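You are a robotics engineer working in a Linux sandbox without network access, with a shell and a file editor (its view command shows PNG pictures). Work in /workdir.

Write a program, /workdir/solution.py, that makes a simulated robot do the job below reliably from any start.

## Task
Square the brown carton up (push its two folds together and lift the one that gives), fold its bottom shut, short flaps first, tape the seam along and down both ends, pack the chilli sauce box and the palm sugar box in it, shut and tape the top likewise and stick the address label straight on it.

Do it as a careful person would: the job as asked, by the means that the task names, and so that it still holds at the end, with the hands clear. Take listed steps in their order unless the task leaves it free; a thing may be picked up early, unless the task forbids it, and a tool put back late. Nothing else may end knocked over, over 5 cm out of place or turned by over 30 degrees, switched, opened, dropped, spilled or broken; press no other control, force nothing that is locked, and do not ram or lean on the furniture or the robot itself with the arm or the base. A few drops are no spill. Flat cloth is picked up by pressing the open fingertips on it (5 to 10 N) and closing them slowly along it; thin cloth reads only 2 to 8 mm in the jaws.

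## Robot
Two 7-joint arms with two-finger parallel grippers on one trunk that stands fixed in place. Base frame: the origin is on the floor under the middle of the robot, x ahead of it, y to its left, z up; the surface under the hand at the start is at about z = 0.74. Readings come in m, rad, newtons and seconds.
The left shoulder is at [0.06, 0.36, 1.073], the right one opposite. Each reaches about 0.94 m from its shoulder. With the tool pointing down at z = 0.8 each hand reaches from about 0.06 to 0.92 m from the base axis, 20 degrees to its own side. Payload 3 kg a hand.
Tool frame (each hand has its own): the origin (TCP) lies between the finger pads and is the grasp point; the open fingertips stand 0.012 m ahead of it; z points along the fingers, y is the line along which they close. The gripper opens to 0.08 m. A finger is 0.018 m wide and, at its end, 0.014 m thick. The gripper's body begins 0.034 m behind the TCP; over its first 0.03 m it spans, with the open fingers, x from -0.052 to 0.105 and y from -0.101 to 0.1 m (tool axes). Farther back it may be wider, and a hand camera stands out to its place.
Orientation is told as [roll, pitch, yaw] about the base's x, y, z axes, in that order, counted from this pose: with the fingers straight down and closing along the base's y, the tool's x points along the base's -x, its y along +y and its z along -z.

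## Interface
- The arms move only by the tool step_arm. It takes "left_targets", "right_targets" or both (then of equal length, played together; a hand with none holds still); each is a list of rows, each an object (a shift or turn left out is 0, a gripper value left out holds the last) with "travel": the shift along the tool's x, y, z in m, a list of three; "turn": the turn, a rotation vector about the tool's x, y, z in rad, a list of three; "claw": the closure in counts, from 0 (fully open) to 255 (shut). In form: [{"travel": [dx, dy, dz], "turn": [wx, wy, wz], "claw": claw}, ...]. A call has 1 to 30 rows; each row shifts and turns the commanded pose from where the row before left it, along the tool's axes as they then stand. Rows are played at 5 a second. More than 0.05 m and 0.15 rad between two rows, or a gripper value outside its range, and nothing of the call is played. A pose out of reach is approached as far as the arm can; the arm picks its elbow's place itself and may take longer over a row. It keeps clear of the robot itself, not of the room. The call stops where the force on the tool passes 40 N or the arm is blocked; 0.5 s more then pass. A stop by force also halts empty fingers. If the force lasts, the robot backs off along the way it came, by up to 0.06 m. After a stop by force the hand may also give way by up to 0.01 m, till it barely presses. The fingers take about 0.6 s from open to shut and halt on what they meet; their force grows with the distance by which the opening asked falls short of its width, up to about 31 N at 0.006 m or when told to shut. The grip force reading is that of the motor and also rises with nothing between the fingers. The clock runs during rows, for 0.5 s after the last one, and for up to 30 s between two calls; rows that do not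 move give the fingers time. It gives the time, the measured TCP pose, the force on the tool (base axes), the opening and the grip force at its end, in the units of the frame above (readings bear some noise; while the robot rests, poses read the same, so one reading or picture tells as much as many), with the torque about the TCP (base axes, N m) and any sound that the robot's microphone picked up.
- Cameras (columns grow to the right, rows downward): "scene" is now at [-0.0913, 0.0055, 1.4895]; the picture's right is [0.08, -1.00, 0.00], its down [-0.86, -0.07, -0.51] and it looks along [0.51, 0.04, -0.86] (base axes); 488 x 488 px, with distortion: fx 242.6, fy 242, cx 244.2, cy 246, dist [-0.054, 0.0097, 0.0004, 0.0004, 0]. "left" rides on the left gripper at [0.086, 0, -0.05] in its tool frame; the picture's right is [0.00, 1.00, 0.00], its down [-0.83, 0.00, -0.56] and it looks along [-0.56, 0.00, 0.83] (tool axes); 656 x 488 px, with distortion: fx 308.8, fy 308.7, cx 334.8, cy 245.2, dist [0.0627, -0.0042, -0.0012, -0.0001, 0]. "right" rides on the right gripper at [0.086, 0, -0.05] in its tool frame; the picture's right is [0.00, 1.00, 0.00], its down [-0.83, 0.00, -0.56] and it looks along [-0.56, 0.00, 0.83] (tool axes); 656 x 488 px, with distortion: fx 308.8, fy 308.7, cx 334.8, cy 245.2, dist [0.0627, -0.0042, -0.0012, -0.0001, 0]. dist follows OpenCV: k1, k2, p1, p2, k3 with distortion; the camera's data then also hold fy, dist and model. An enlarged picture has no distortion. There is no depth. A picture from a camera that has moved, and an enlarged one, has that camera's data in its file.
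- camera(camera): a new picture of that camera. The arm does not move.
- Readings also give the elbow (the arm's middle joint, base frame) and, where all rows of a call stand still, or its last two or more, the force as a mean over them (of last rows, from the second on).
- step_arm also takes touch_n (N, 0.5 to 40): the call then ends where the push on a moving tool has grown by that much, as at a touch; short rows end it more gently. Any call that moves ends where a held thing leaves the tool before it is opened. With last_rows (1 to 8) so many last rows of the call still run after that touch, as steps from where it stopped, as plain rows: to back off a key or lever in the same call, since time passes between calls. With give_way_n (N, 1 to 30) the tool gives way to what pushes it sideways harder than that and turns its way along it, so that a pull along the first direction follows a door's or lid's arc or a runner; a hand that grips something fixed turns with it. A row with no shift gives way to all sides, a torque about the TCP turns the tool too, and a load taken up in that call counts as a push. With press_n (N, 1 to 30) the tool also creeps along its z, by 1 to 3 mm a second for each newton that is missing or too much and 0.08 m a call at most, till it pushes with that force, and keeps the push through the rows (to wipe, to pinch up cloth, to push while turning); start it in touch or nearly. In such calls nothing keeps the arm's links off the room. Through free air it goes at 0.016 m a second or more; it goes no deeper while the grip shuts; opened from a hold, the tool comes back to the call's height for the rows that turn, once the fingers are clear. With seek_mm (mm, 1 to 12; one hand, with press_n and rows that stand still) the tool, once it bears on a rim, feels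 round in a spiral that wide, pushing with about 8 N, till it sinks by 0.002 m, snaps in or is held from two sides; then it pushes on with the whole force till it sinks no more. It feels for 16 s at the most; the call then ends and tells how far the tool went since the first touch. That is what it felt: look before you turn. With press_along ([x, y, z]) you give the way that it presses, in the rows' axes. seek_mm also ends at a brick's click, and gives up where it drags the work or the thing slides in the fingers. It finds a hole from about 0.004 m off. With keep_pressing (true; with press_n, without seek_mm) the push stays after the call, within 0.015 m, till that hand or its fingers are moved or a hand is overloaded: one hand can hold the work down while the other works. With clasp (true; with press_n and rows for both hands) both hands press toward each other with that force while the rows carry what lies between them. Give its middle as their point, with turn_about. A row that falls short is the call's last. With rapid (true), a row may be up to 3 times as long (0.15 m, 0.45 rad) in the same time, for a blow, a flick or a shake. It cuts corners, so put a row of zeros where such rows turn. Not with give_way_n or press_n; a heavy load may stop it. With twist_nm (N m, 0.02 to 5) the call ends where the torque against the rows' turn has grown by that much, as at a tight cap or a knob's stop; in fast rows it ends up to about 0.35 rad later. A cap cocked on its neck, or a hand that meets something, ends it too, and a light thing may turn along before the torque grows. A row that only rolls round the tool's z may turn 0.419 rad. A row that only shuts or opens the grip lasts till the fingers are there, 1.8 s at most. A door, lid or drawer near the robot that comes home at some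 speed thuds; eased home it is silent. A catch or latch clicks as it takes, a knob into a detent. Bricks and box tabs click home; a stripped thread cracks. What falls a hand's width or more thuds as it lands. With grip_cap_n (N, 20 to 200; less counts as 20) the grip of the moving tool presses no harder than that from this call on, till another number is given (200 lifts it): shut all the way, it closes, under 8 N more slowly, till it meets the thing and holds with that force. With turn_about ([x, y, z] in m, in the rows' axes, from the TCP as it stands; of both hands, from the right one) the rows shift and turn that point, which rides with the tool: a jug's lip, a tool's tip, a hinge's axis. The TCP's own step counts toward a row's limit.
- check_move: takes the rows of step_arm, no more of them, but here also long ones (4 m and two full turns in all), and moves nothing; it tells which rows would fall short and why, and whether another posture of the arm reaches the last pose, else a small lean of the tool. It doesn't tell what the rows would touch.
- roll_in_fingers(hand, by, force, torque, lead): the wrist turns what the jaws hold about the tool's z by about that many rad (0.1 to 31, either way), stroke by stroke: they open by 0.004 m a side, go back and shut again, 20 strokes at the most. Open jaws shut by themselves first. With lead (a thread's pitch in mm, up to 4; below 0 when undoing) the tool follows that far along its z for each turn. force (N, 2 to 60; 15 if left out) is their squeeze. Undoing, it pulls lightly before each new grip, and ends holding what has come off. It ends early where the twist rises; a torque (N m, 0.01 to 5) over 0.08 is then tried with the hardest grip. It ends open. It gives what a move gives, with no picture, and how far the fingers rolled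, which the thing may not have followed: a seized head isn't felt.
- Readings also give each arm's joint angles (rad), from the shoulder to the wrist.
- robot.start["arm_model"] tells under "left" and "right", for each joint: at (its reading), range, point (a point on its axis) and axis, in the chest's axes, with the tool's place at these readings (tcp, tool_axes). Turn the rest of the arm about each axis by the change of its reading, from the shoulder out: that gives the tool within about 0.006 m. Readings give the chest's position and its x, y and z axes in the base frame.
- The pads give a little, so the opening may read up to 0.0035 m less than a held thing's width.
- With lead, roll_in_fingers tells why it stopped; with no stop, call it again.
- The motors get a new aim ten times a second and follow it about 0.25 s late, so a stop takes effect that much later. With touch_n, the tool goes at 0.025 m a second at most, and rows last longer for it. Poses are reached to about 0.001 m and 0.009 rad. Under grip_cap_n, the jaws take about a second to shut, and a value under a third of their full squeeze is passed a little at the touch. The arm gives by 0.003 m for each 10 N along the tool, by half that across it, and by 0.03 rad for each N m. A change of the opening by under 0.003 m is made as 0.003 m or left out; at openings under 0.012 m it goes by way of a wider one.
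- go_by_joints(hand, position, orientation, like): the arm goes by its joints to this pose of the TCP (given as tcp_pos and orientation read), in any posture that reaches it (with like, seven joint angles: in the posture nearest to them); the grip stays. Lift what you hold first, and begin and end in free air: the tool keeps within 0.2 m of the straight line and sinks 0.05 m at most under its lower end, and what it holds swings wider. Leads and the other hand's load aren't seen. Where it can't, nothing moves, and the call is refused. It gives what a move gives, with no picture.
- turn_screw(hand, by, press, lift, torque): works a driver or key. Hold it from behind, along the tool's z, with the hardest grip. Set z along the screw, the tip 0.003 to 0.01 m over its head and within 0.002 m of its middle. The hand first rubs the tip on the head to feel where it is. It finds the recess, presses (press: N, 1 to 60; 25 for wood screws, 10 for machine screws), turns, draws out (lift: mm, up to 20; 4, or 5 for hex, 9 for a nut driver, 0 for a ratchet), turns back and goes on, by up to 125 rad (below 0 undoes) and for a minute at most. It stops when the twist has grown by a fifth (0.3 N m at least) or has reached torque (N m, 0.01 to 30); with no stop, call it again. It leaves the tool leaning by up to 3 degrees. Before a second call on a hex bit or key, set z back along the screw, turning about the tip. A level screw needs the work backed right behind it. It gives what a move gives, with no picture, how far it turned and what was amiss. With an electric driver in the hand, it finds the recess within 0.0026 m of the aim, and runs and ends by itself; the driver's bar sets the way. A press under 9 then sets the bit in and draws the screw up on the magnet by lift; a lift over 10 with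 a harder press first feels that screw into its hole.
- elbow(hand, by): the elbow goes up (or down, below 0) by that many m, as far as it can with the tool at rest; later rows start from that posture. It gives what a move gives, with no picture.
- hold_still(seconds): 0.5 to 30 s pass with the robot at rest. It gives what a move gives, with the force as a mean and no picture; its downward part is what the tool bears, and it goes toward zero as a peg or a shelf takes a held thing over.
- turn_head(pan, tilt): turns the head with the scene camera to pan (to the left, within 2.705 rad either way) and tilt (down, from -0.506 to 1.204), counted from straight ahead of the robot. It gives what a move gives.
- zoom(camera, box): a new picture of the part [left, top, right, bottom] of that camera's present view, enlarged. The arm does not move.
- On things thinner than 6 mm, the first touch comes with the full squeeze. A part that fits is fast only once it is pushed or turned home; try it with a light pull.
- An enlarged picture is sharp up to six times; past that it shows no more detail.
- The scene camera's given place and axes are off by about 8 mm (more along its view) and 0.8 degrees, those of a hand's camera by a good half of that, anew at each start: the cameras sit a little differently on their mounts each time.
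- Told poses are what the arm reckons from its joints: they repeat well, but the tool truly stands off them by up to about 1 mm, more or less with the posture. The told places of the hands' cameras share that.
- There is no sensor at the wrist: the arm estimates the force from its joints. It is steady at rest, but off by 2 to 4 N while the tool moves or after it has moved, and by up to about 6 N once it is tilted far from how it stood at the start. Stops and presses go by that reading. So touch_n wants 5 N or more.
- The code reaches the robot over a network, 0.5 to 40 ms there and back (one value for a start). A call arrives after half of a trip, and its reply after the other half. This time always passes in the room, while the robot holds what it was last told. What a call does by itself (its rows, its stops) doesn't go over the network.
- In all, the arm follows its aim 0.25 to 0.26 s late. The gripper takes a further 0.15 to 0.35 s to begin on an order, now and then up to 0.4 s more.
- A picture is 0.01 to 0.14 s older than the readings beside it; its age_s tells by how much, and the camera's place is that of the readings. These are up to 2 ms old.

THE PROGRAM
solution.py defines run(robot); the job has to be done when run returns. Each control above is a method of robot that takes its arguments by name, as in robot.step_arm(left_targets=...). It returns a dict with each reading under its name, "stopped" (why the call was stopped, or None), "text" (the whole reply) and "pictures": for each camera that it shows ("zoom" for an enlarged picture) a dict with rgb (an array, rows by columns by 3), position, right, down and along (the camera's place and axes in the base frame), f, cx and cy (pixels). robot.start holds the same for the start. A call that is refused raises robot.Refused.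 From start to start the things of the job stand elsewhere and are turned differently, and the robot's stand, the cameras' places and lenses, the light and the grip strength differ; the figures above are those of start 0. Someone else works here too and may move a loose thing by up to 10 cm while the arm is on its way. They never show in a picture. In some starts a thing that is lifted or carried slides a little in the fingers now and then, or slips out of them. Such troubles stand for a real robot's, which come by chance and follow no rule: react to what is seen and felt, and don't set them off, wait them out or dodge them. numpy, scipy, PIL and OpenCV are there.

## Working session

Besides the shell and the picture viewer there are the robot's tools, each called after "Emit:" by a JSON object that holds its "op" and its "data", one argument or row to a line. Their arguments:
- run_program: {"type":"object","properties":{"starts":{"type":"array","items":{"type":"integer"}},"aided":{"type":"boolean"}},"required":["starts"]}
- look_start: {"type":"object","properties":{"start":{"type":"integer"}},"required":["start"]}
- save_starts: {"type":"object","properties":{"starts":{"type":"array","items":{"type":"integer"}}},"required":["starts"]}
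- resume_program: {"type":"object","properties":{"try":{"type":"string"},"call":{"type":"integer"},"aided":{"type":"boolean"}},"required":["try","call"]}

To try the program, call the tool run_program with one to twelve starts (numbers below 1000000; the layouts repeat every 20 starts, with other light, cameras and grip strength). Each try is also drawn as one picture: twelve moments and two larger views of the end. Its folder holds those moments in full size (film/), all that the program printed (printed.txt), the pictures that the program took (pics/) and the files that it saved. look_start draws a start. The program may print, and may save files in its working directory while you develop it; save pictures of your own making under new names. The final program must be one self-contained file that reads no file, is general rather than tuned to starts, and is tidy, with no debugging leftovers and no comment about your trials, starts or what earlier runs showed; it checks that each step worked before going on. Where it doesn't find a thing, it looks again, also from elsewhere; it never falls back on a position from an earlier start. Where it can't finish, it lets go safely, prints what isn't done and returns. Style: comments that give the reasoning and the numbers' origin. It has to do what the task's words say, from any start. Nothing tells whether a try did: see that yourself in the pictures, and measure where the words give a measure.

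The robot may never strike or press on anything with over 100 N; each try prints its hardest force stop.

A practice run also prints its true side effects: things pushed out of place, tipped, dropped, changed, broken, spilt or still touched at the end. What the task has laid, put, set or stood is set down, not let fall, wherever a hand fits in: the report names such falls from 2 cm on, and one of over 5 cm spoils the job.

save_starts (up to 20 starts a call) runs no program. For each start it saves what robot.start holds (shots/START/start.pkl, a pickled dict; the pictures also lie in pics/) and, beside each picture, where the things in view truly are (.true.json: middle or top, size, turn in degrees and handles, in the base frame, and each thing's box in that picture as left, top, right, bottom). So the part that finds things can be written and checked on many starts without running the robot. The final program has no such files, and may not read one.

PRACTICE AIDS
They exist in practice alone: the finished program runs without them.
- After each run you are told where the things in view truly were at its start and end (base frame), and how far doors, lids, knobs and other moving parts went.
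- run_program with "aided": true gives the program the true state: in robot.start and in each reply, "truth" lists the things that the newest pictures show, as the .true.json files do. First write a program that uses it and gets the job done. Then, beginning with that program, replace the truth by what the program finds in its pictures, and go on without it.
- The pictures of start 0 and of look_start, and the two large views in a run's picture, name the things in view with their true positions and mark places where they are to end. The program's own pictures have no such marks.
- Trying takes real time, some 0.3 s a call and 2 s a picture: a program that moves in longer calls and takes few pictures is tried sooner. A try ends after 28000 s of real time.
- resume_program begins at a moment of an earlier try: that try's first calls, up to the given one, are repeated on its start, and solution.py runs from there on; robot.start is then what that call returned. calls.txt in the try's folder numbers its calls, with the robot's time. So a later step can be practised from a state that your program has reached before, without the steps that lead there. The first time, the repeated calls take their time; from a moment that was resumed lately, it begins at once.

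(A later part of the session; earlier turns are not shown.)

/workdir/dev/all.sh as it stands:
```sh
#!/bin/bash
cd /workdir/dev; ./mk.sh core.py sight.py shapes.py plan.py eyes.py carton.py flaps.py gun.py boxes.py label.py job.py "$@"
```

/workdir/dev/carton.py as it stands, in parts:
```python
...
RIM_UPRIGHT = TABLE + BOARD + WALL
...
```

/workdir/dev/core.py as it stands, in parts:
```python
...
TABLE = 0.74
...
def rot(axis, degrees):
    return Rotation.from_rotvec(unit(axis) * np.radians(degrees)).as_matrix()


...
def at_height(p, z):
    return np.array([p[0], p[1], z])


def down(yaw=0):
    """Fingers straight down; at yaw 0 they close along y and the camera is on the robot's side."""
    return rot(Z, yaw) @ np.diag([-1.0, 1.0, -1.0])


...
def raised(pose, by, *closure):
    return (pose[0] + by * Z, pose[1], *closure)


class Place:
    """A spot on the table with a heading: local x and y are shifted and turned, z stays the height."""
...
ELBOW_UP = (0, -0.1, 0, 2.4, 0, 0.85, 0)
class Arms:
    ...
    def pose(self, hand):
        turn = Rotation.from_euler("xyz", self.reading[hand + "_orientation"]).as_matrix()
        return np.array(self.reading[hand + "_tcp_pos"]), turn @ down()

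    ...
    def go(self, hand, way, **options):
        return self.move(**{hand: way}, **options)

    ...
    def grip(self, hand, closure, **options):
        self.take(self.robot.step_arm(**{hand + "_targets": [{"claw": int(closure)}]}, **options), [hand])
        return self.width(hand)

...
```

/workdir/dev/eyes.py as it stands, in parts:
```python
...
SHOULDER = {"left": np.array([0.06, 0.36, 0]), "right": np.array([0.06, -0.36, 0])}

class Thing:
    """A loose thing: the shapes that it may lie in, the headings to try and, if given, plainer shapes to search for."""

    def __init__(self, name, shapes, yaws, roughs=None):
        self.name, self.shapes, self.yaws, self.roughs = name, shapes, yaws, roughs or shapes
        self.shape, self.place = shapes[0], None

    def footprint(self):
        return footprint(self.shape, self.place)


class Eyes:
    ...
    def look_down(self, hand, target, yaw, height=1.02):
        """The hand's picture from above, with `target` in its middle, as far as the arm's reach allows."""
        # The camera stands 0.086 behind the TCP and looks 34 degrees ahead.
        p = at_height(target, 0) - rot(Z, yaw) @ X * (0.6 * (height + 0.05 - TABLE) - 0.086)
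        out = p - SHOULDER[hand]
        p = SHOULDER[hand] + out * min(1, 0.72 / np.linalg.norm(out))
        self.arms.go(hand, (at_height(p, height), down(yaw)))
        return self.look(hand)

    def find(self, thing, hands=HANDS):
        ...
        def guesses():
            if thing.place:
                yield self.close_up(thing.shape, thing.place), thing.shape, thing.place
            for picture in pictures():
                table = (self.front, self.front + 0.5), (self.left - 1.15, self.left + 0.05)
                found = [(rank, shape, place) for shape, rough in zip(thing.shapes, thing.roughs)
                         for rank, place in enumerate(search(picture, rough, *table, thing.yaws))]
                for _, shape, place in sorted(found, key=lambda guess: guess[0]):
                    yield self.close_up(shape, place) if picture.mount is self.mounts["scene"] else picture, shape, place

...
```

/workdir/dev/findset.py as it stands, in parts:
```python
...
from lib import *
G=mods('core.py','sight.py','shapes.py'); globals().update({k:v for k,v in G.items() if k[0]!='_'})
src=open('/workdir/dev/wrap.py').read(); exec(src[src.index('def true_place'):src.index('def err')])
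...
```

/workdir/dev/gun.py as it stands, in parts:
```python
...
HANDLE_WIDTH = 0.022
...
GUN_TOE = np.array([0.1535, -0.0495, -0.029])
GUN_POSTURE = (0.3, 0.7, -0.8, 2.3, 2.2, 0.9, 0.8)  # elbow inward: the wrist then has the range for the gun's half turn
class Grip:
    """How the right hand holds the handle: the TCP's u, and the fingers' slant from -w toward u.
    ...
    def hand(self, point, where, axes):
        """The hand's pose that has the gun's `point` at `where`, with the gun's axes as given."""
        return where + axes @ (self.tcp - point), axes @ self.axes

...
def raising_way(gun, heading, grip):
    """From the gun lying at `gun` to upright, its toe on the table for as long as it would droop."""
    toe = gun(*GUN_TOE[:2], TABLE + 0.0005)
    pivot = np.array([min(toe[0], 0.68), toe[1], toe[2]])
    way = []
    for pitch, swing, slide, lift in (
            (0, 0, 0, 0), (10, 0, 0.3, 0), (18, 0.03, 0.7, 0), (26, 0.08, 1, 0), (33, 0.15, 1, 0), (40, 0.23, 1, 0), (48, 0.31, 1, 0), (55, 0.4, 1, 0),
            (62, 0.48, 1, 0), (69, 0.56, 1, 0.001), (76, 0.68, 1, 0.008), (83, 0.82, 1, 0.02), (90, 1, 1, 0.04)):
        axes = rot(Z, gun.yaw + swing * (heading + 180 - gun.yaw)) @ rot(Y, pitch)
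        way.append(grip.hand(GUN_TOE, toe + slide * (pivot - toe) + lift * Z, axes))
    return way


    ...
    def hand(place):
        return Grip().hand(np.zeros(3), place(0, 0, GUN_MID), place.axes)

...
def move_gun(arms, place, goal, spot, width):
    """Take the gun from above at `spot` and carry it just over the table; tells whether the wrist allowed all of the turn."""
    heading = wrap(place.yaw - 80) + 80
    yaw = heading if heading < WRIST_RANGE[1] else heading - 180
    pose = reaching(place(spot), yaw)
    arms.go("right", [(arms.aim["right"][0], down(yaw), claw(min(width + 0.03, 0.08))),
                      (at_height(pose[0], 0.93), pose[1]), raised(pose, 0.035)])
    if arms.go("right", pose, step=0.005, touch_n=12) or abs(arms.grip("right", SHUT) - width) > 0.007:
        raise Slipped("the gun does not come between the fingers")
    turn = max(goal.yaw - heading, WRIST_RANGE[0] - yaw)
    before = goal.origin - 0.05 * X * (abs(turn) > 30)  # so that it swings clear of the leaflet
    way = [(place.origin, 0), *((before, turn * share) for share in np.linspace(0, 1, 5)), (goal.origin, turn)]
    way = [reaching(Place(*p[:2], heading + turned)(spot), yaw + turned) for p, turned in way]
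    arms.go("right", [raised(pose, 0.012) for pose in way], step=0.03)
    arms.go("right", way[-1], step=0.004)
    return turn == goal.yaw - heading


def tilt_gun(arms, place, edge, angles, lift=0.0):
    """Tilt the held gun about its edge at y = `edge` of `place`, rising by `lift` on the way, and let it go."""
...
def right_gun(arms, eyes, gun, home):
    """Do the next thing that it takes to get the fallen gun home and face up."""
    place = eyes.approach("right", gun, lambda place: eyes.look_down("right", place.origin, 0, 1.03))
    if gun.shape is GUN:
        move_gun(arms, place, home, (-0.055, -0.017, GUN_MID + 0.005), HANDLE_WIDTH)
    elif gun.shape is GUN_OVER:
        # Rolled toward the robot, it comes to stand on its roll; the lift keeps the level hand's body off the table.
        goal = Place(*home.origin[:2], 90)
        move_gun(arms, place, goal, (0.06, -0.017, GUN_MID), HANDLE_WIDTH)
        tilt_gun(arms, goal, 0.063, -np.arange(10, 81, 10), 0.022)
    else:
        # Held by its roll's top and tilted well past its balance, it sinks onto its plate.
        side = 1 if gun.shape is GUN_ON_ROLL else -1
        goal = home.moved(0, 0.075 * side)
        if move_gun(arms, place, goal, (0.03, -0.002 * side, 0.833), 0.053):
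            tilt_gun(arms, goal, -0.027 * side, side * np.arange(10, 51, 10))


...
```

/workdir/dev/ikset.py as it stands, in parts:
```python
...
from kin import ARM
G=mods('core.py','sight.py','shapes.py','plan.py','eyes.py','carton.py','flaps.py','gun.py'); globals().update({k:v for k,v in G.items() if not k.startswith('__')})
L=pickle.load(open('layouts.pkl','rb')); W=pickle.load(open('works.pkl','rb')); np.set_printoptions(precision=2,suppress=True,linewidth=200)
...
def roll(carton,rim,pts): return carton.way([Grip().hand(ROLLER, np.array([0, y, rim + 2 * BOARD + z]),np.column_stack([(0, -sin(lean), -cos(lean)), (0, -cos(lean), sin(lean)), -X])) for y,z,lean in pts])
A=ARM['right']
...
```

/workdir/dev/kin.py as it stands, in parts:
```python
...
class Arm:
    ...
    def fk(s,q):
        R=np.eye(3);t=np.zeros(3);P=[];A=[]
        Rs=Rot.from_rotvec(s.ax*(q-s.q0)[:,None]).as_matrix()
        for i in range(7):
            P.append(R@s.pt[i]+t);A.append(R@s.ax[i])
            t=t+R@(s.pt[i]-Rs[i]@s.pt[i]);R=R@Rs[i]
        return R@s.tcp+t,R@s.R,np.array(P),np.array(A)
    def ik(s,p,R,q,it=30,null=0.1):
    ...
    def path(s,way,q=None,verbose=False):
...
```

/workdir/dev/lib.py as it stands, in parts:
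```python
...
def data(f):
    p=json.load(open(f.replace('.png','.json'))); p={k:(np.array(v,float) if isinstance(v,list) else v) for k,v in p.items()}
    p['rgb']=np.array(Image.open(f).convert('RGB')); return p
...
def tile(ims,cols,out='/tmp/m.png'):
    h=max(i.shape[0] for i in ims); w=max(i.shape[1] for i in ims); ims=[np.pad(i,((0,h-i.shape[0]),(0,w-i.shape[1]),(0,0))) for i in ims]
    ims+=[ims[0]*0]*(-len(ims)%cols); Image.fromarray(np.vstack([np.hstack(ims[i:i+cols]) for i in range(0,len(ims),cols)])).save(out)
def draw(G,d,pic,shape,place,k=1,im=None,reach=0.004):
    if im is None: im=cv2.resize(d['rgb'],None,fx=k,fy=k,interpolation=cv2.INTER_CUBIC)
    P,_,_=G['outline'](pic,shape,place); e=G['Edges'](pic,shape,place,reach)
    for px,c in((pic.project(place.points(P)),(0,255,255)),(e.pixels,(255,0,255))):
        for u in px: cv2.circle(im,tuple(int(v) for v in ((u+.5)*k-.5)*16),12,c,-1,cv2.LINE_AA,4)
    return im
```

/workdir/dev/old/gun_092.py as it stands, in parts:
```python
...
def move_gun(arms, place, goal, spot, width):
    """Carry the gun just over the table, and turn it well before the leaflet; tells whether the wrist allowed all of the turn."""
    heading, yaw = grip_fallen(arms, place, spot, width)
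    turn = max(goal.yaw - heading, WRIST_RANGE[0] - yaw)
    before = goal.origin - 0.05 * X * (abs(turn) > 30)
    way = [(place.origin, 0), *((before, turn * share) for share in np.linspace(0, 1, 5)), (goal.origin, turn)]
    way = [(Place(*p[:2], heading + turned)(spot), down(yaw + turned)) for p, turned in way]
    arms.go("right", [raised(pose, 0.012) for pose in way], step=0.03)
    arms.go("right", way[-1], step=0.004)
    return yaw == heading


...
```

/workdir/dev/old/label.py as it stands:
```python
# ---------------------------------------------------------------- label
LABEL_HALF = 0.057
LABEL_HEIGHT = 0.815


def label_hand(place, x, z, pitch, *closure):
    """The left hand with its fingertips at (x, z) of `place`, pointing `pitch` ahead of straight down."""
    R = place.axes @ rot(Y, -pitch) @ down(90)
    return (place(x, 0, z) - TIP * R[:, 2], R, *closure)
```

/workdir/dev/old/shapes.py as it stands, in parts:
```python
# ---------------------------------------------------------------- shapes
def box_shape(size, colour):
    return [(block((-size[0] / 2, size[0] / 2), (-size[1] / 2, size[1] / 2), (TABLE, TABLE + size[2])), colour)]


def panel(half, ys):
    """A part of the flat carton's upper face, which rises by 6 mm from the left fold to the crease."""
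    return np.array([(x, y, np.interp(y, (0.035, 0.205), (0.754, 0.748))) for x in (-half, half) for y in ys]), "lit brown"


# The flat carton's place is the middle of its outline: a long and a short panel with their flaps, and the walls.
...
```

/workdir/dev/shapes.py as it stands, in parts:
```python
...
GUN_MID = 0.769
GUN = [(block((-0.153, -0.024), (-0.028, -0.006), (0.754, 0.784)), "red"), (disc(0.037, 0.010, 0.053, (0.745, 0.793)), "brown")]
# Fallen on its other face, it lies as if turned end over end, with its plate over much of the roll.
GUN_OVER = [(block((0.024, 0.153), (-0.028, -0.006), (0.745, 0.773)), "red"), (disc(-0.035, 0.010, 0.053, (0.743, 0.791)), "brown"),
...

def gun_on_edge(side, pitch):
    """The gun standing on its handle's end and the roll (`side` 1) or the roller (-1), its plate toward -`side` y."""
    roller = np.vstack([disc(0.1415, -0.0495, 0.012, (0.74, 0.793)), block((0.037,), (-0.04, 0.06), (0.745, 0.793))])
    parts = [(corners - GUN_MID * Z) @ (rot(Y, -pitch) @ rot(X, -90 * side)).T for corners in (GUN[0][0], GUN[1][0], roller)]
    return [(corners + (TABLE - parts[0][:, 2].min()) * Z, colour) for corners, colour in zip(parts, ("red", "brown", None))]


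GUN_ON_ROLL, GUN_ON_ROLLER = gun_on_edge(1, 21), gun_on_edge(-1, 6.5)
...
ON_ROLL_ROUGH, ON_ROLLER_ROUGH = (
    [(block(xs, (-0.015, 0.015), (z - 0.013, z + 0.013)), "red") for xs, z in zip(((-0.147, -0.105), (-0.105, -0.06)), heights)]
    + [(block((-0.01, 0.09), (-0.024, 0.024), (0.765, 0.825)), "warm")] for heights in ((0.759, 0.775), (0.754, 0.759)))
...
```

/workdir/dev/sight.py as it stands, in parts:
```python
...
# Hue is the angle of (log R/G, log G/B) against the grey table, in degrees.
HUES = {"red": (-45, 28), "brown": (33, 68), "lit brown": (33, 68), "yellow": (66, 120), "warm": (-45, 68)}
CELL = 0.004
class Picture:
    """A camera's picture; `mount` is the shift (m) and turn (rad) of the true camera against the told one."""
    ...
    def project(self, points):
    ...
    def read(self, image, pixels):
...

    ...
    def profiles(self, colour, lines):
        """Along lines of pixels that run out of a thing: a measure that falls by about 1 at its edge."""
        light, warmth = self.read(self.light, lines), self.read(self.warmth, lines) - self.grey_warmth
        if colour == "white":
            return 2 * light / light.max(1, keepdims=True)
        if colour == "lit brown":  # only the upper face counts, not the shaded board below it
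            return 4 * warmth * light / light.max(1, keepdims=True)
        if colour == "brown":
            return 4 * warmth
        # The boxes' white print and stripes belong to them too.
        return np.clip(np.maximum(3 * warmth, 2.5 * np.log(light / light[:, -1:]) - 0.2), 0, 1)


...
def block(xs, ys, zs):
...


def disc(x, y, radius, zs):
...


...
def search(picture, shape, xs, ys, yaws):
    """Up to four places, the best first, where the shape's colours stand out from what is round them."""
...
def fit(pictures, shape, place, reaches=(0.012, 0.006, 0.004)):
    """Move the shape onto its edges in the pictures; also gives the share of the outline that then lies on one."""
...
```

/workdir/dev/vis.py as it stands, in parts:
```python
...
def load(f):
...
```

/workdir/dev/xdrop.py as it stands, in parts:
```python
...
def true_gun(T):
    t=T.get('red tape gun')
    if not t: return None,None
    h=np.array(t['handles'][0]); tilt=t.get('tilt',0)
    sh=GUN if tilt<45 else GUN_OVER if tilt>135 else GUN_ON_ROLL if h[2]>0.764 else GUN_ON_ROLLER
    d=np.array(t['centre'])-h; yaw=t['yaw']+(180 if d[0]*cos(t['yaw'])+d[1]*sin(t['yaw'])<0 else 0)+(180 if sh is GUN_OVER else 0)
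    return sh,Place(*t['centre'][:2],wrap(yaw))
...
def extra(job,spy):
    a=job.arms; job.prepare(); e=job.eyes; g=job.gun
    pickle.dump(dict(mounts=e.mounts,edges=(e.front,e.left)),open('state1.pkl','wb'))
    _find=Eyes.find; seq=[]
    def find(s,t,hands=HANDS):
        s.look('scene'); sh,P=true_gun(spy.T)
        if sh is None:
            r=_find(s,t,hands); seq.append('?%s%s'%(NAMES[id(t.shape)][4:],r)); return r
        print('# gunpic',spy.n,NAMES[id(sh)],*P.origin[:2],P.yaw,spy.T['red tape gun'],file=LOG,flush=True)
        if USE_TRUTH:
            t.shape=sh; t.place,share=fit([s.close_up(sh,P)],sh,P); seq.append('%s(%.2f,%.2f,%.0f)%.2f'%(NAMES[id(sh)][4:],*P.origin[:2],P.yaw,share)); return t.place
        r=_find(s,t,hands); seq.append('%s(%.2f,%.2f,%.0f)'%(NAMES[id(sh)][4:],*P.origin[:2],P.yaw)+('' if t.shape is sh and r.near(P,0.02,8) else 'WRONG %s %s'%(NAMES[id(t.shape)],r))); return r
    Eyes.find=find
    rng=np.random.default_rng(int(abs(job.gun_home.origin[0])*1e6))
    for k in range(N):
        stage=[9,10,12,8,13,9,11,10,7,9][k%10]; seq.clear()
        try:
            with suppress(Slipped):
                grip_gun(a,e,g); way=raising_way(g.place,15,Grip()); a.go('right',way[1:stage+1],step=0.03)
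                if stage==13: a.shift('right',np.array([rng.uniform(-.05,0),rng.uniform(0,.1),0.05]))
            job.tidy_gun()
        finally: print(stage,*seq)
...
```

```bash
cd /workdir/dev; cat > /tmp/t.py <<'E'
import sys; sys.path.insert(0,'/workdir/dev')
from ikset import *
E=pickle.load(open('edges.pkl','rb'))
def way3(gun,heading,grip,pv):
    toe = gun(*GUN_TOE[:2], TABLE + 0.0005); pivot=np.array([*pv,toe[2]]); way=[]
    for pitch, swing, slide, lift in (
            (0, 0, 0, 0), (10, 0, 0.3, 0), (18, 0.03, 0.7, 0), (26, 0.08, 1, 0), (33, 0.15, 1, 0), (40, 0.23, 1, 0), (48, 0.31, 1, 0), (55, 0.4, 1, 0),
            (62, 0.48, 1, 0), (69, 0.56, 1, 0.001), (76, 0.68, 1, 0.008), (83, 0.82, 1, 0.02), (90, 1, 1, 0.04)):
        axes = rot(Z, gun.yaw + swing * (heading + 180 - gun.yaw)) @ rot(Y, pitch)
        way.append(grip.hand(GUN_TOE, toe + slide * (pivot - toe) + lift * Z, axes))
    return way
for i in (0,2,6,7,8,10,12,14,19):
    gun=Place(*L[i]['gun']); c=Place(*W[i][1]); toe=gun(*GUN_TOE[:2],0); print(i,gun,c)
    for name,pv in [('old',(min(toe[0],.68),toe[1]))]+[('new',(max(E[i][0]+.21,x),max(toe[1],c.origin[1]-.43))) for x in(.63,)]:
        way=way3(gun,c.yaw,Grip(),pv)
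        q,e=A.ik(*raised(way[0],.25),np.array(GUN_POSTURE),it=60,null=0)
        w,m,out=A.path([raised(way[0],.1)]+way+roll(c,RIM_UPRIGHT,[(-.166,-.04,-30),(-.14,-.04,-62)]),q)
        print('   ',name,np.round(pv,2),'err %.3f'%w,m,'zmin %.2f'%min(A.fk(o[1])[2][3][2] for o in out),'qend',out[-1][1])
print('tilt')
for hd in (90,120,140):
  for i in (0,6,10,19):
   for flip in (0,180):
    g=Place(*L[i]['gun'][:2],hd); p,R=g(0.06,-0.017,GUN_MID),down(hd-flip); pivot=g(0,.063,TABLE)
    q,e=A.ik(p+.2*Z,down(0),np.array(ELBOW_UP,float),it=60,null=0)
    w,m,out=A.path([(p+.2*Z,down((hd-flip)/2)),(p,R)]+[(pivot+t@(p-pivot)+.022*a/80*Z,t@R) for a in range(10,81,10) for t in[rot(g.axes@X,-a)]],q)
    print(hd,i,flip,'err %.3f'%w,out[-1][1],'elbow',A.fk(out[-1][1])[2][3])
E
python3 /tmp/t.py
```

```text
0 (0.5890, -0.5090, 16.0 deg) (0.4500, -0.0800, 15.0 deg)
    old [ 0.68 -0.51] err 0.000 [2.02 0.96 1.64 0.37 0.72 0.57 0.8 ] zmin 1.28 qend [-0.38  0.3  -0.12  2.44  1.57  1.26 -1.51]
    new [ 0.63 -0.51] err 0.000 [1.84 1.06 1.53 0.37 0.72 0.5  0.74] zmin 1.30 qend [-0.24  0.31 -0.26  2.44  1.59  1.29 -1.51]
2 (0.6939, -0.5267, 10.9 deg) (0.5950, -0.0800, 15.0 deg)
    old [ 0.68 -0.55] err 0.000 [2.12 0.97 1.69 0.56 0.7  0.59 0.71] zmin 1.27 qend [-0.48  0.56  0.12  2.01  1.56  1.11 -1.32]
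    new [ 0.68 -0.51] err 0.000 [1.99 0.97 1.63 0.48 0.7  0.55 0.62] zmin 1.27 qend [-0.48  0.56  0.13  2.01  1.55  1.11 -1.32]
6 (0.7749, -0.5593, 10.0 deg) (0.6050, -0.0900, 20.0 deg)
    old [ 0.68 -0.58] err 0.000 [2.29 0.93 1.79 0.62 0.87 0.66 0.67] zmin 1.24 qend [-0.5   0.67  0.18  1.81  1.42  1.13 -1.23]
    new [ 0.69 -0.52] err 0.000 [2.1  0.93 1.72 0.52 0.87 0.59 0.59] zmin 1.24 qend [-0.52  0.68  0.2   1.81  1.41  1.12 -1.23]
7 (0.6480, -0.4330, 4.0 deg) (0.5000, -0.0400, 15.0 deg)
    old [ 0.68 -0.47] err 0.000 [1.78 0.88 1.43 0.37 0.32 0.56 0.39] zmin 1.27 qend [-0.24  0.35 -0.12  2.35  1.68  1.2  -1.47]
    new [ 0.63 -0.47] err 0.000 [0.94 0.28 1.37 0.19 0.32 0.49 0.23] zmin 1.08 qend [-1.74  1.45  1.22  2.47 -0.32  0.2  -0.32]
8 (0.6220, -0.4620, 30.0 deg) (0.5000, -0.0400, 15.0 deg)
    old [ 0.68 -0.43] err 0.000 [1.82 1.03 1.64 0.51 0.9  0.51 0.91] zmin 1.29 qend [-0.67  0.37  0.32  2.35  1.61  1.07 -1.48]
    new [ 0.63 -0.43] err 0.000 [1.39 0.5  1.02 0.35 0.9  0.42 0.88] zmin 1.16 qend [ 1.47 -1.22 -1.84  2.46  0.49  0.23 -0.92]
10 (0.6033, -0.6938, 8.9 deg) (0.5250, -0.0800, 15.0 deg)
    old [ 0.68 -0.72] err 0.000 [2.17 0.84 1.69 0.6  0.95 0.81 0.9 ] zmin 1.23 qend [-0.59  0.43  0.18  2.23  1.55  1.13 -1.42]
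    new [ 0.63 -0.51] err 0.000 [1.87 0.99 1.57 0.31 0.95 0.48 0.45] zmin 1.26 qend [-0.67  0.44  0.26  2.23  1.53  1.1  -1.42]
12 (0.5690, -0.5640, 7.0 deg) (0.4350, -0.0800, 15.0 deg)
    old [ 0.68 -0.59] err 0.000 [2.25 0.92 1.69 0.33 0.66 0.65 0.77] zmin 1.27 qend [-0.37  0.27 -0.15  2.48  1.56  1.27 -1.53]
    new [ 0.63 -0.51] err 0.000 [1.85 1.14 1.56 0.29 0.66 0.48 0.39] zmin 1.30 qend [-0.65  0.27  0.14  2.48  1.52  1.2  -1.53]
14 (0.5874, -0.6501, -16.3 deg) (0.5000, -0.0800, 15.0 deg)
    old [ 0.68 -0.74] err 0.000 [2.13 0.77 1.68 0.53 0.36 0.65 0.53] zmin 1.22 qend [-0.49  0.38  0.05  2.3   1.57  1.19 -1.45]
    new [ 0.63 -0.51] err 0.005 [0.65 0.8  1.08 0.15 0.36 0.65 0.  ] zmin 1.26 qend [-1.33  0.6   0.92  2.31  1.3   0.81 -1.4 ]
19 (0.5220, -0.6240, 13.0 deg) (0.4550, -0.2300, 20.0 deg)
    old [ 0.68 -0.64] err 0.000 [2.27 0.9  1.69 0.44 0.92 0.75 0.88] zmin 1.26 qend [-0.6   0.55 -0.14  2.02  1.28  1.45 -1.38]
    new [ 0.63 -0.64] err 0.000 [2.35 1.   1.69 0.44 0.92 0.7  0.88] zmin 1.28 qend [-0.5   0.56 -0.24  2.01  1.32  1.49 -1.39]
tilt
90 0 0 err 0.333 [-1.89  1.73  0.86  2.81 -0.47 -0.58 -3.34] elbow [ 0.02 -0.67  0.97]
90 0 180 err 0.314 [-1.91  1.73  0.87  2.8  -0.45 -0.58 -0.23] elbow [ 0.02 -0.67  0.97]
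90 6 0 err 0.165 [-1.37  1.7   1.13  2.19 -0.36 -0.58 -2.94] elbow [ 0.19 -0.65  1.  ]
90 6 180 err 0.153 [-1.39  1.73  1.17  2.19 -0.33 -0.58  0.12] elbow [ 0.19 -0.65  0.99]
90 10 0 err 0.020 [-1.99  1.55  0.93  2.46 -0.81 -0.58 -2.67] elbow [-0.01 -0.68  1.03]
90 10 180 err 0.000 [-1.1   0.48  0.33  2.45  2.29  1.13 -1.49] elbow [ 0.18 -0.54  1.32]
90 19 0 err 0.105 [-2.24  1.59  0.8   2.78 -0.76 -0.58 -2.99] elbow [-0.09 -0.64  1.01]
90 19 180 err 0.098 [-2.26  1.61  0.81  2.79 -0.71 -0.58  0.1 ] elbow [-0.09 -0.64  1.  ]
120 0 0 err 0.000 [-2.28  1.7   0.92  2.66 -0.8   0.04 -2.99] elbow [-0.09 -0.64  0.98]
120 0 180 err 0.000 [-2.17  1.51  1.22  2.65  0.81  0.05 -1.1 ] elbow [-0.06 -0.67  1.06]
120 6 0 err 0.020 [-1.72  1.73  1.23  2.13 -0.28  0.05 -3.22] elbow [ 0.09 -0.68  1.  ]
120 6 180 err 0.000 [-1.33  0.98  0.9   1.99  1.58  0.63 -1.27] elbow [ 0.19 -0.63  1.21]
120 10 0 err 0.000 [-2.24  1.58  1.18  2.27 -0.07  0.45 -3.44] elbow [-0.08 -0.66  1.04]
120 10 180 err 0.000 [-1.34  0.65  0.39  2.15  1.43  1.19 -1.17] elbow [ 0.15 -0.6   1.28]
120 19 0 err 0.000 [-2.54  1.56  1.07  2.58 -0.27  0.42 -3.4 ] elbow [-0.16 -0.6   1.04]
120 19 180 err 0.000 [-1.57  0.51  0.51  2.47  1.41  1.18 -1.32] elbow [ 0.1  -0.58  1.31]
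140 0 0 err 0.000 [-2.19  1.54  1.12  2.45 -0.17  0.57 -3.44] elbow [-0.06 -0.66  1.05]
140 0 180 err 0.000 [-1.54  0.68  0.74  2.36  1.15  1.06 -1.18] elbow [ 0.12 -0.6   1.28]
140 6 0 err 0.000 [-1.62  1.54  1.21  1.84  0.12  0.65 -3.51] elbow [ 0.12 -0.68  1.05]
140 6 180 err 0.000 [-1.14  0.94  0.61  1.76  1.15  1.05 -0.91] elbow [ 0.23 -0.61  1.2 ]
140 10 0 err 0.000 [-2.03  1.46  1.16  1.89  0.04  1.01 -3.53] elbow [-0.01 -0.68  1.07]
140 10 180 err 0.000 [-1.23  0.8   0.24  1.81  1.08  1.47 -1.  ] elbow [ 0.17 -0.62  1.24]
140 19 0 err 0.000 [-2.33  1.45  1.15  2.26 -0.09  0.92 -3.52] elbow [-0.11 -0.64  1.08]
140 19 180 err 0.000 [-1.35  0.62  0.28  2.17  1.05  1.42 -1.16] elbow [ 0.14 -0.6   1.29]
```

```bash
cd /workdir/dev; python3 - <<'E'
s=open('gun.py').read()
s=s.replace("""    pivot = np.array([min(toe[0], 0.68), toe[1], toe[2]])
""","""    pivot = within("right", toe, 0.645)  # should it slip and topple, it then stays within reach
""")
s=s.replace("""                      (at_height(pose[0], 0.93), pose[1]), raised(pose, 0.035)])""","""                      (at_height(within("right", pose[0], 0.8), 0.93), pose[1]), raised(pose, 0.045)])""")
s=s.replace("    return turn == goal.yaw - heading\n","    return yaw == heading\n")
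s=s.replace("""        # Rolled toward the robot, it comes to stand on its roll; the lift keeps the level hand's body off the table.
        goal = Place(*home.origin[:2], 90)
        move_gun(arms, place, goal, (0.06, -0.017, GUN_MID), HANDLE_WIDTH)
        tilt_gun(arms, goal, 0.063, -np.arange(10, 81, 10), 0.022)
""","""        # Tilted over the roll's rim, it comes to stand on the roll; the lift keeps the level hand's body off the table.
        goal = Place(*home.origin[:2], -45)
        if move_gun(arms, place, goal, (-0.06, 0.017, GUN_MID), HANDLE_WIDTH):
            tilt_gun(arms, goal, -0.063, np.arange(10, 81, 10), 0.022)
""")
open('gun.py','w').write(s)
s=open('eyes.py').read()
s=s.replace('''

class Thing:''','''

def within(hand, p, radius):
    """The point, drawn in level toward the hand's shoulder till it lies no farther from it than `radius`."""
    out = at_height(p, 0) - SHOULDER[hand]
    return p - out * max(0, 1 - radius / np.linalg.norm(out))


class Thing:''',1)
s=s.replace("""        p = at_height(target, 0) - rot(Z, yaw) @ X * (0.6 * (height + 0.05 - TABLE) - 0.086)
        out = p - SHOULDER[hand]
        p = SHOULDER[hand] + out * min(1, 0.72 / np.linalg.norm(out))
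        self.arms.go(hand, (at_height(p, height), down(yaw)))
""","""        p = at_height(target, height) - rot(Z, yaw) @ X * (0.6 * (height + 0.05 - TABLE) - 0.086)
        self.arms.go(hand, (within(hand, p, 0.72), down(yaw)))
""")
s=s.replace("(self.left - 1.15, self.left + 0.05)","(self.left - 1.28, self.left + 0.05)")
open('eyes.py','w').write(s)
s=open('shapes.py').read()
a=s.index('# Fallen on its other'); b=s.index('def gun_on_edge')
s=s[:a]+'''# Fallen on its other face, it has its plate over much of the roll.
GUN_OVER = [(block((-0.153, -0.024), (0.006, 0.028), (0.745, 0.773)), "red"), (disc(0.035, -0.010, 0.053, (0.743, 0.791)), "brown"),
            (np.array([(0.14, 0.057, 0.796), (-0.043, 0.032, 0.796), (-0.043, -0.023, 0.796), (0.062, -0.023, 0.796)]), None)]


'''+s[b:]
open('shapes.py','w').write(s)
s=open('xdrop.py').read()
s=s.replace("+(180 if sh is GUN_OVER else 0)","")
open('xdrop.py','w').write(s)
E
cat > /tmp/t.py <<'E'
import sys; sys.path.insert(0,'/workdir/dev')
from ikset import *
for i in (0,1,6,7,8,10,11,13,14,17,19):
    gun=Place(*L[i]['gun']); c=Place(*W[i][1]); way=raising_way(gun,c.yaw,Grip())
    q,e=A.ik(*raised(way[0],.25),np.array(GUN_POSTURE),it=60,null=0)
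    w,m,out=A.path([raised(way[0],.1)]+way+roll(c,RIM_UPRIGHT,[(-.166,-.04,-30),(-.14,-.04,-62)]),q)
    print(i,within('right',gun(*GUN_TOE),.645)[:2],'err %.3f'%w,m,'zmin %.2f'%min(A.fk(o[1])[2][3][2] for o in out),'qend',out[-1][1])
d='/workdir/runs/093_start6/'; S=pickle.load(open(d+'state1.pkl','rb')) if glob.glob(d+'state1.pkl') else pickle.load(open(d+'state0.pkl','rb')); print(S)
E
python3 /tmp/t.py
```

```text
0 [ 0.69 -0.5 ] err 0.000 [2.01 0.95 1.64 0.37 0.72 0.57 0.77] zmin 1.28 qend [-0.4   0.3  -0.1   2.44  1.56  1.25 -1.51]
1 [ 0.7  -0.45] err 0.000 [1.93 0.99 1.68 0.57 0.84 0.55 0.75] zmin 1.27 qend [-0.65  0.42  0.23  2.26  1.53  1.12 -1.43]
6 [ 0.69 -0.52] err 0.000 [2.08 0.93 1.7  0.51 0.87 0.59 0.6 ] zmin 1.24 qend [-0.49  0.67  0.16  1.81  1.43  1.13 -1.23]
7 [ 0.7  -0.46] err 0.000 [1.77 0.86 1.45 0.41 0.32 0.56 0.42] zmin 1.26 qend [-0.28  0.35 -0.08  2.35  1.68  1.19 -1.47]
8 [ 0.7  -0.42] err 0.000 [1.88 0.99 1.66 0.51 0.9  0.53 0.88] zmin 1.28 qend [-0.67  0.37  0.32  2.35  1.61  1.07 -1.48]
10 [ 0.63 -0.65] err 0.000 [2.3  0.99 1.69 0.6  0.95 0.68 0.91] zmin 1.26 qend [-0.48  0.42  0.07  2.23  1.57  1.17 -1.42]
11 [ 0.65 -0.63] err 0.000 [2.3  0.97 1.73 0.53 0.82 0.64 0.64] zmin 1.25 qend [-0.5   0.46  0.1   2.17  1.57  1.15 -1.39]
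13 [ 0.63 -0.67] err 0.000 [2.33 0.99 1.56 0.51 0.86 0.69 0.86] zmin 1.27 qend [-0.43  0.37 -0.02  2.31  1.58  1.21 -1.46]
14 [ 0.62 -0.68] err 0.000 [2.13 0.89 1.49 0.44 0.36 0.65 0.51] zmin 1.26 qend [-0.24  0.39 -0.22  2.3   1.62  1.27 -1.45]
17 [ 0.63 -0.67] err 0.000 [2.22 0.93 1.59 0.5  0.52 0.71 0.64] zmin 1.27 qend [-0.39  0.51 -0.2   2.09  1.43  1.39 -1.38]
19 [ 0.65 -0.62] err 0.000 [2.33 0.98 1.69 0.44 0.92 0.7  0.88] zmin 1.28 qend [-0.54  0.55 -0.2   2.02  1.31  1.48 -1.38]
{'mounts': {'scene': array([ 0.  ,  0.01, -0.01,  0.  ,  0.01,  0.01]), 'left': array([ 0.,  0., -0.,  0., -0.,  0.]), 'right': array([ 0.  ,  0.01,  0.  , -0.01,  0.01, -0.  ])}, 'edges': (np.float64(0.4700000000000003), np.float64(0.372))}
```

```bash
cd /workdir/dev; cat > /tmp/t.py <<'E'
import sys; sys.path.insert(0,'/workdir/dev')
from ikset import *
d='/workdir/runs/093_start6/'; S=pickle.load(open(d+'state1.pkl','rb')); fr,le=S['edges']; ims=[]
for f,cam in (('281_scene','scene'),('299_right','right')):
    D=data(d+'pics/'+f+'.png'); P=Picture(D,S['mounts'][cam])
    for n,r in(('GUN',GUN),('GUN_OVER',GUN_OVER),('GUN_ON_ROLL',ON_ROLL_ROUGH),('GUN_ON_ROLLER',ON_ROLLER_ROUGH)):
        c=search(P,r,(fr,fr+.5),(le-1.28,le+.05),range(-180,180,6)); print(f,n,[(p,round(float(fit([P],G[n],p)[1]),2)) for p in c])
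    p,s=fit([P],GUN_ON_ROLL,Place(.67,-.82,110),(.02,.012,.006,.004)); print(p,s)
    im=draw(G,D,P,GUN_ON_ROLL,p,k=4); u=(P.project(p(0,0,.78))*4).astype(int); ims.append(im[u[1]-250:u[1]+250,max(0,u[0]-350):u[0]+350])
tile(ims,2)
E
rm -f /tmp/m.png; python3 /tmp/t.py
```

```text
281_scene GUN [((0.9540, 0.3920, 42.0 deg), 0.19), ((0.7180, -0.8280, -36.0 deg), 0.12), ((0.8500, 0.3800, 18.0 deg), 0.12), ((0.6820, 0.3040, 168.0 deg), 0.3)]
281_scene GUN_OVER [((0.7340, -0.8760, 66.0 deg), 0.09), ((0.9620, 0.3880, 90.0 deg), 0.15), ((0.8340, 0.3920, 150.0 deg), 0.2), ((0.6260, -0.8960, -180.0 deg), 0.24)]
281_scene GUN_ON_ROLL [((0.6500, -0.8000, 114.0 deg), 0.35), ((0.7660, -0.9080, -12.0 deg), 0.08), ((0.7860, 0.3000, -180.0 deg), 0.24), ((0.6580, 0.2680, -144.0 deg), 0.16)]
281_scene GUN_ON_ROLLER [((0.7860, 0.3040, -180.0 deg), 0.4), ((0.6260, -0.8640, 150.0 deg), 0.11), ((0.8500, 0.3920, 30.0 deg), 0.23), ((0.7820, -0.9080, 0.0 deg), 0.04)]
(0.6605, -0.7954, 114.4 deg) 0.3582089552238806
299_right GUN [((0.6740, -0.7760, 90.0 deg), 0.17), ((0.7940, -0.8920, -24.0 deg), 0.13), ((0.4700, -0.8360, -120.0 deg), 0.09), ((0.6820, -0.2240, 60.0 deg), 0.12)]
299_right GUN_OVER [((0.6780, -0.7760, 108.0 deg), 0.1), ((0.7980, -0.8840, 0.0 deg), 0.14), ((0.4940, -0.8720, -162.0 deg), 0.09), ((0.7300, -0.1800, -156.0 deg), 0.02)]
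299_right GUN_ON_ROLL [((0.6500, -0.7920, 114.0 deg), 0.35), ((0.7620, -0.8600, 0.0 deg), 0.17), ((0.9380, -0.8480, -6.0 deg), 0.1), ((0.6180, -0.2320, 30.0 deg), 0.0)]
299_right GUN_ON_ROLLER [((0.6780, -0.7920, 102.0 deg), 0.06), ((0.9380, -0.8480, -6.0 deg), 0.33), ((0.6180, -0.2320, 30.0 deg), 0.13), ((0.7020, -0.2600, 114.0 deg), 0.02)]
(0.6553, -0.7979, 114.0 deg) 0.2896551724137931
```

View /tmp/m.png

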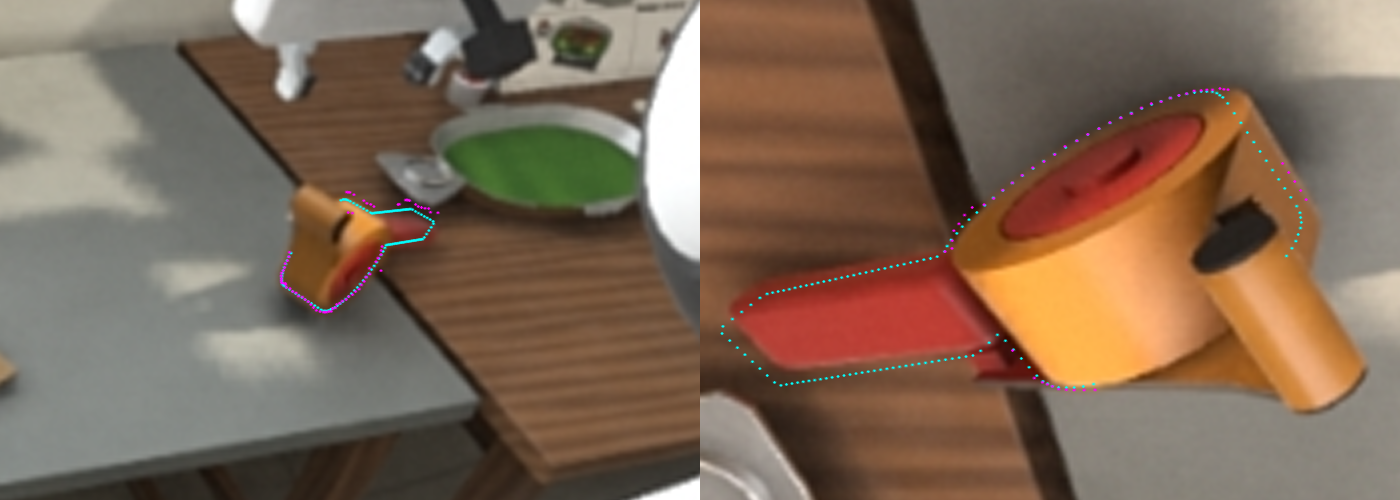

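```bash
cd /workdir/dev; python3 - <<'E'
s=open('sight.py').read()
s=s.replace('''HUES = {"red": (-45, 28), "brown"''','''HUES = {"red": (-45, 28), "plain red": (-45, 28), "brown"''')
s=s.replace('''        if colour == "brown":
            return 4 * warmth
''','''        if colour == "brown":
            return 4 * warmth
        if colour == "plain red":  # also tells it from wood
            return np.maximum(1.5 * self.read((self.chroma - self.grey) @ (1, -1), lines), 0)
''')
open('sight.py','w').write(s)
s=open('shapes.py').read()
s=s.replace('(0.754, 0.784)), "red")','(0.754, 0.784)), "plain red")').replace('(0.745, 0.773)), "red")','(0.745, 0.773)), "plain red")').replace('("red", "brown", None)','("plain red", "brown", None)')
open('shapes.py','w').write(s)
E
python3 /tmp/t.py | grep -v "GUN\b\|OVER\|ROLLER"; cat findset.py
```

```text
281_scene GUN_ON_ROLL [((0.6500, -0.8000, 114.0 deg), 0.75), ((0.7660, -0.9080, -12.0 deg), 0.16), ((0.7860, 0.3000, -180.0 deg), 0.3), ((0.6580, 0.2680, -144.0 deg), 0.14)]
(0.6585, -0.7959, 112.2 deg) 0.7481481481481481
299_right GUN_ON_ROLL [((0.6500, -0.7920, 114.0 deg), 0.82), ((0.7620, -0.8600, 0.0 deg), 0.14), ((0.9380, -0.8480, -6.0 deg), 0.05), ((0.6180, -0.2320, 30.0 deg), 0.0)]
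(0.6521, -0.7929, 112.2 deg) 0.815068493150685
import sys,re; sys.path.insert(0,'/workdir/dev')
from lib import *
G=mods('core.py','sight.py','shapes.py'); globals().update({k:v for k,v in G.items() if k[0]!='_'})
src=open('/workdir/dev/wrap.py').read(); exec(src[src.index('def true_place'):src.index('def err')])
TH={'flat carton':(FLAT_ROUGH,range(-90,90,4)),'tape gun':(GUN,range(-180,180,6)),'address label':(LABEL,range(-60,61,5)),'chilli sauce box':(box_shape(CHILLI,'red'),range(-90,90,5)),'palm sugar box':(box_shape(SUGAR,'yellow'),range(-90,90,5))}
def one(a):
    f,T,names=a; pic=Picture(data(f),np.zeros(6)); front,left=table_edges(pic); o=[]
    for n in names:
        Q=true_place(T,n)
        if not Q: o.append('?'); continue
        r=[i for i,P in enumerate(search(pic,TH[n][0],(front,front+.55),(left-1.2,left),TH[n][1])) if np.linalg.norm(P.origin-Q.origin)<0.04 and abs(wrap(P.yaw-Q.yaw,180))<8]
        o.append(str(r[0]) if r else 'X')
    return f.split('/')[3]+'/'+f.split('/')[-1][:3]+':'+''.join(o)
if __name__=='__main__':
    names=[n for n in TH if len(sys.argv)<3 or sys.argv[2] in n]; jobs=[]
    for run in sorted(glob.glob('/workdir/runs/'+sys.argv[1])):
        try: T=pickle.load(open(run+'/truth.pkl','rb'))
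        except Exception: continue
        zs=sorted(glob.glob(run+'/pics/*_scene.png'))[1:]; calls=[]
        for l in open(run+'/trace.txt'):
            w=l.split()
            if l.startswith('# STEP 1'): break
            if len(w)>1 and w[1]=='camera' and w[-1]=='scene': calls.append(int(w[0]))
        for k in {0,len(calls)-1}: jobs.append((zs[k],T[calls[k]][1],names))
    if sys.argv[1]=='shots': jobs=[('/workdir/shots/%d/pics/000_scene.png'%i,things('/workdir/shots/%d/pics/*.true.json'%i),names) for i in range(20)]
    from multiprocessing import Pool
    print(*Pool(2).map(one,jobs))
```

```bash
cd /workdir/dev; sed -i 's/\[9,10,12,8,13,9,11,10,7,9\]/[9,10,12,8,13,7,11,6,10,5]/' xdrop.py; ./all.sh wrap.py xdrop.py
```

```text
1613 /workdir/solution.py
```

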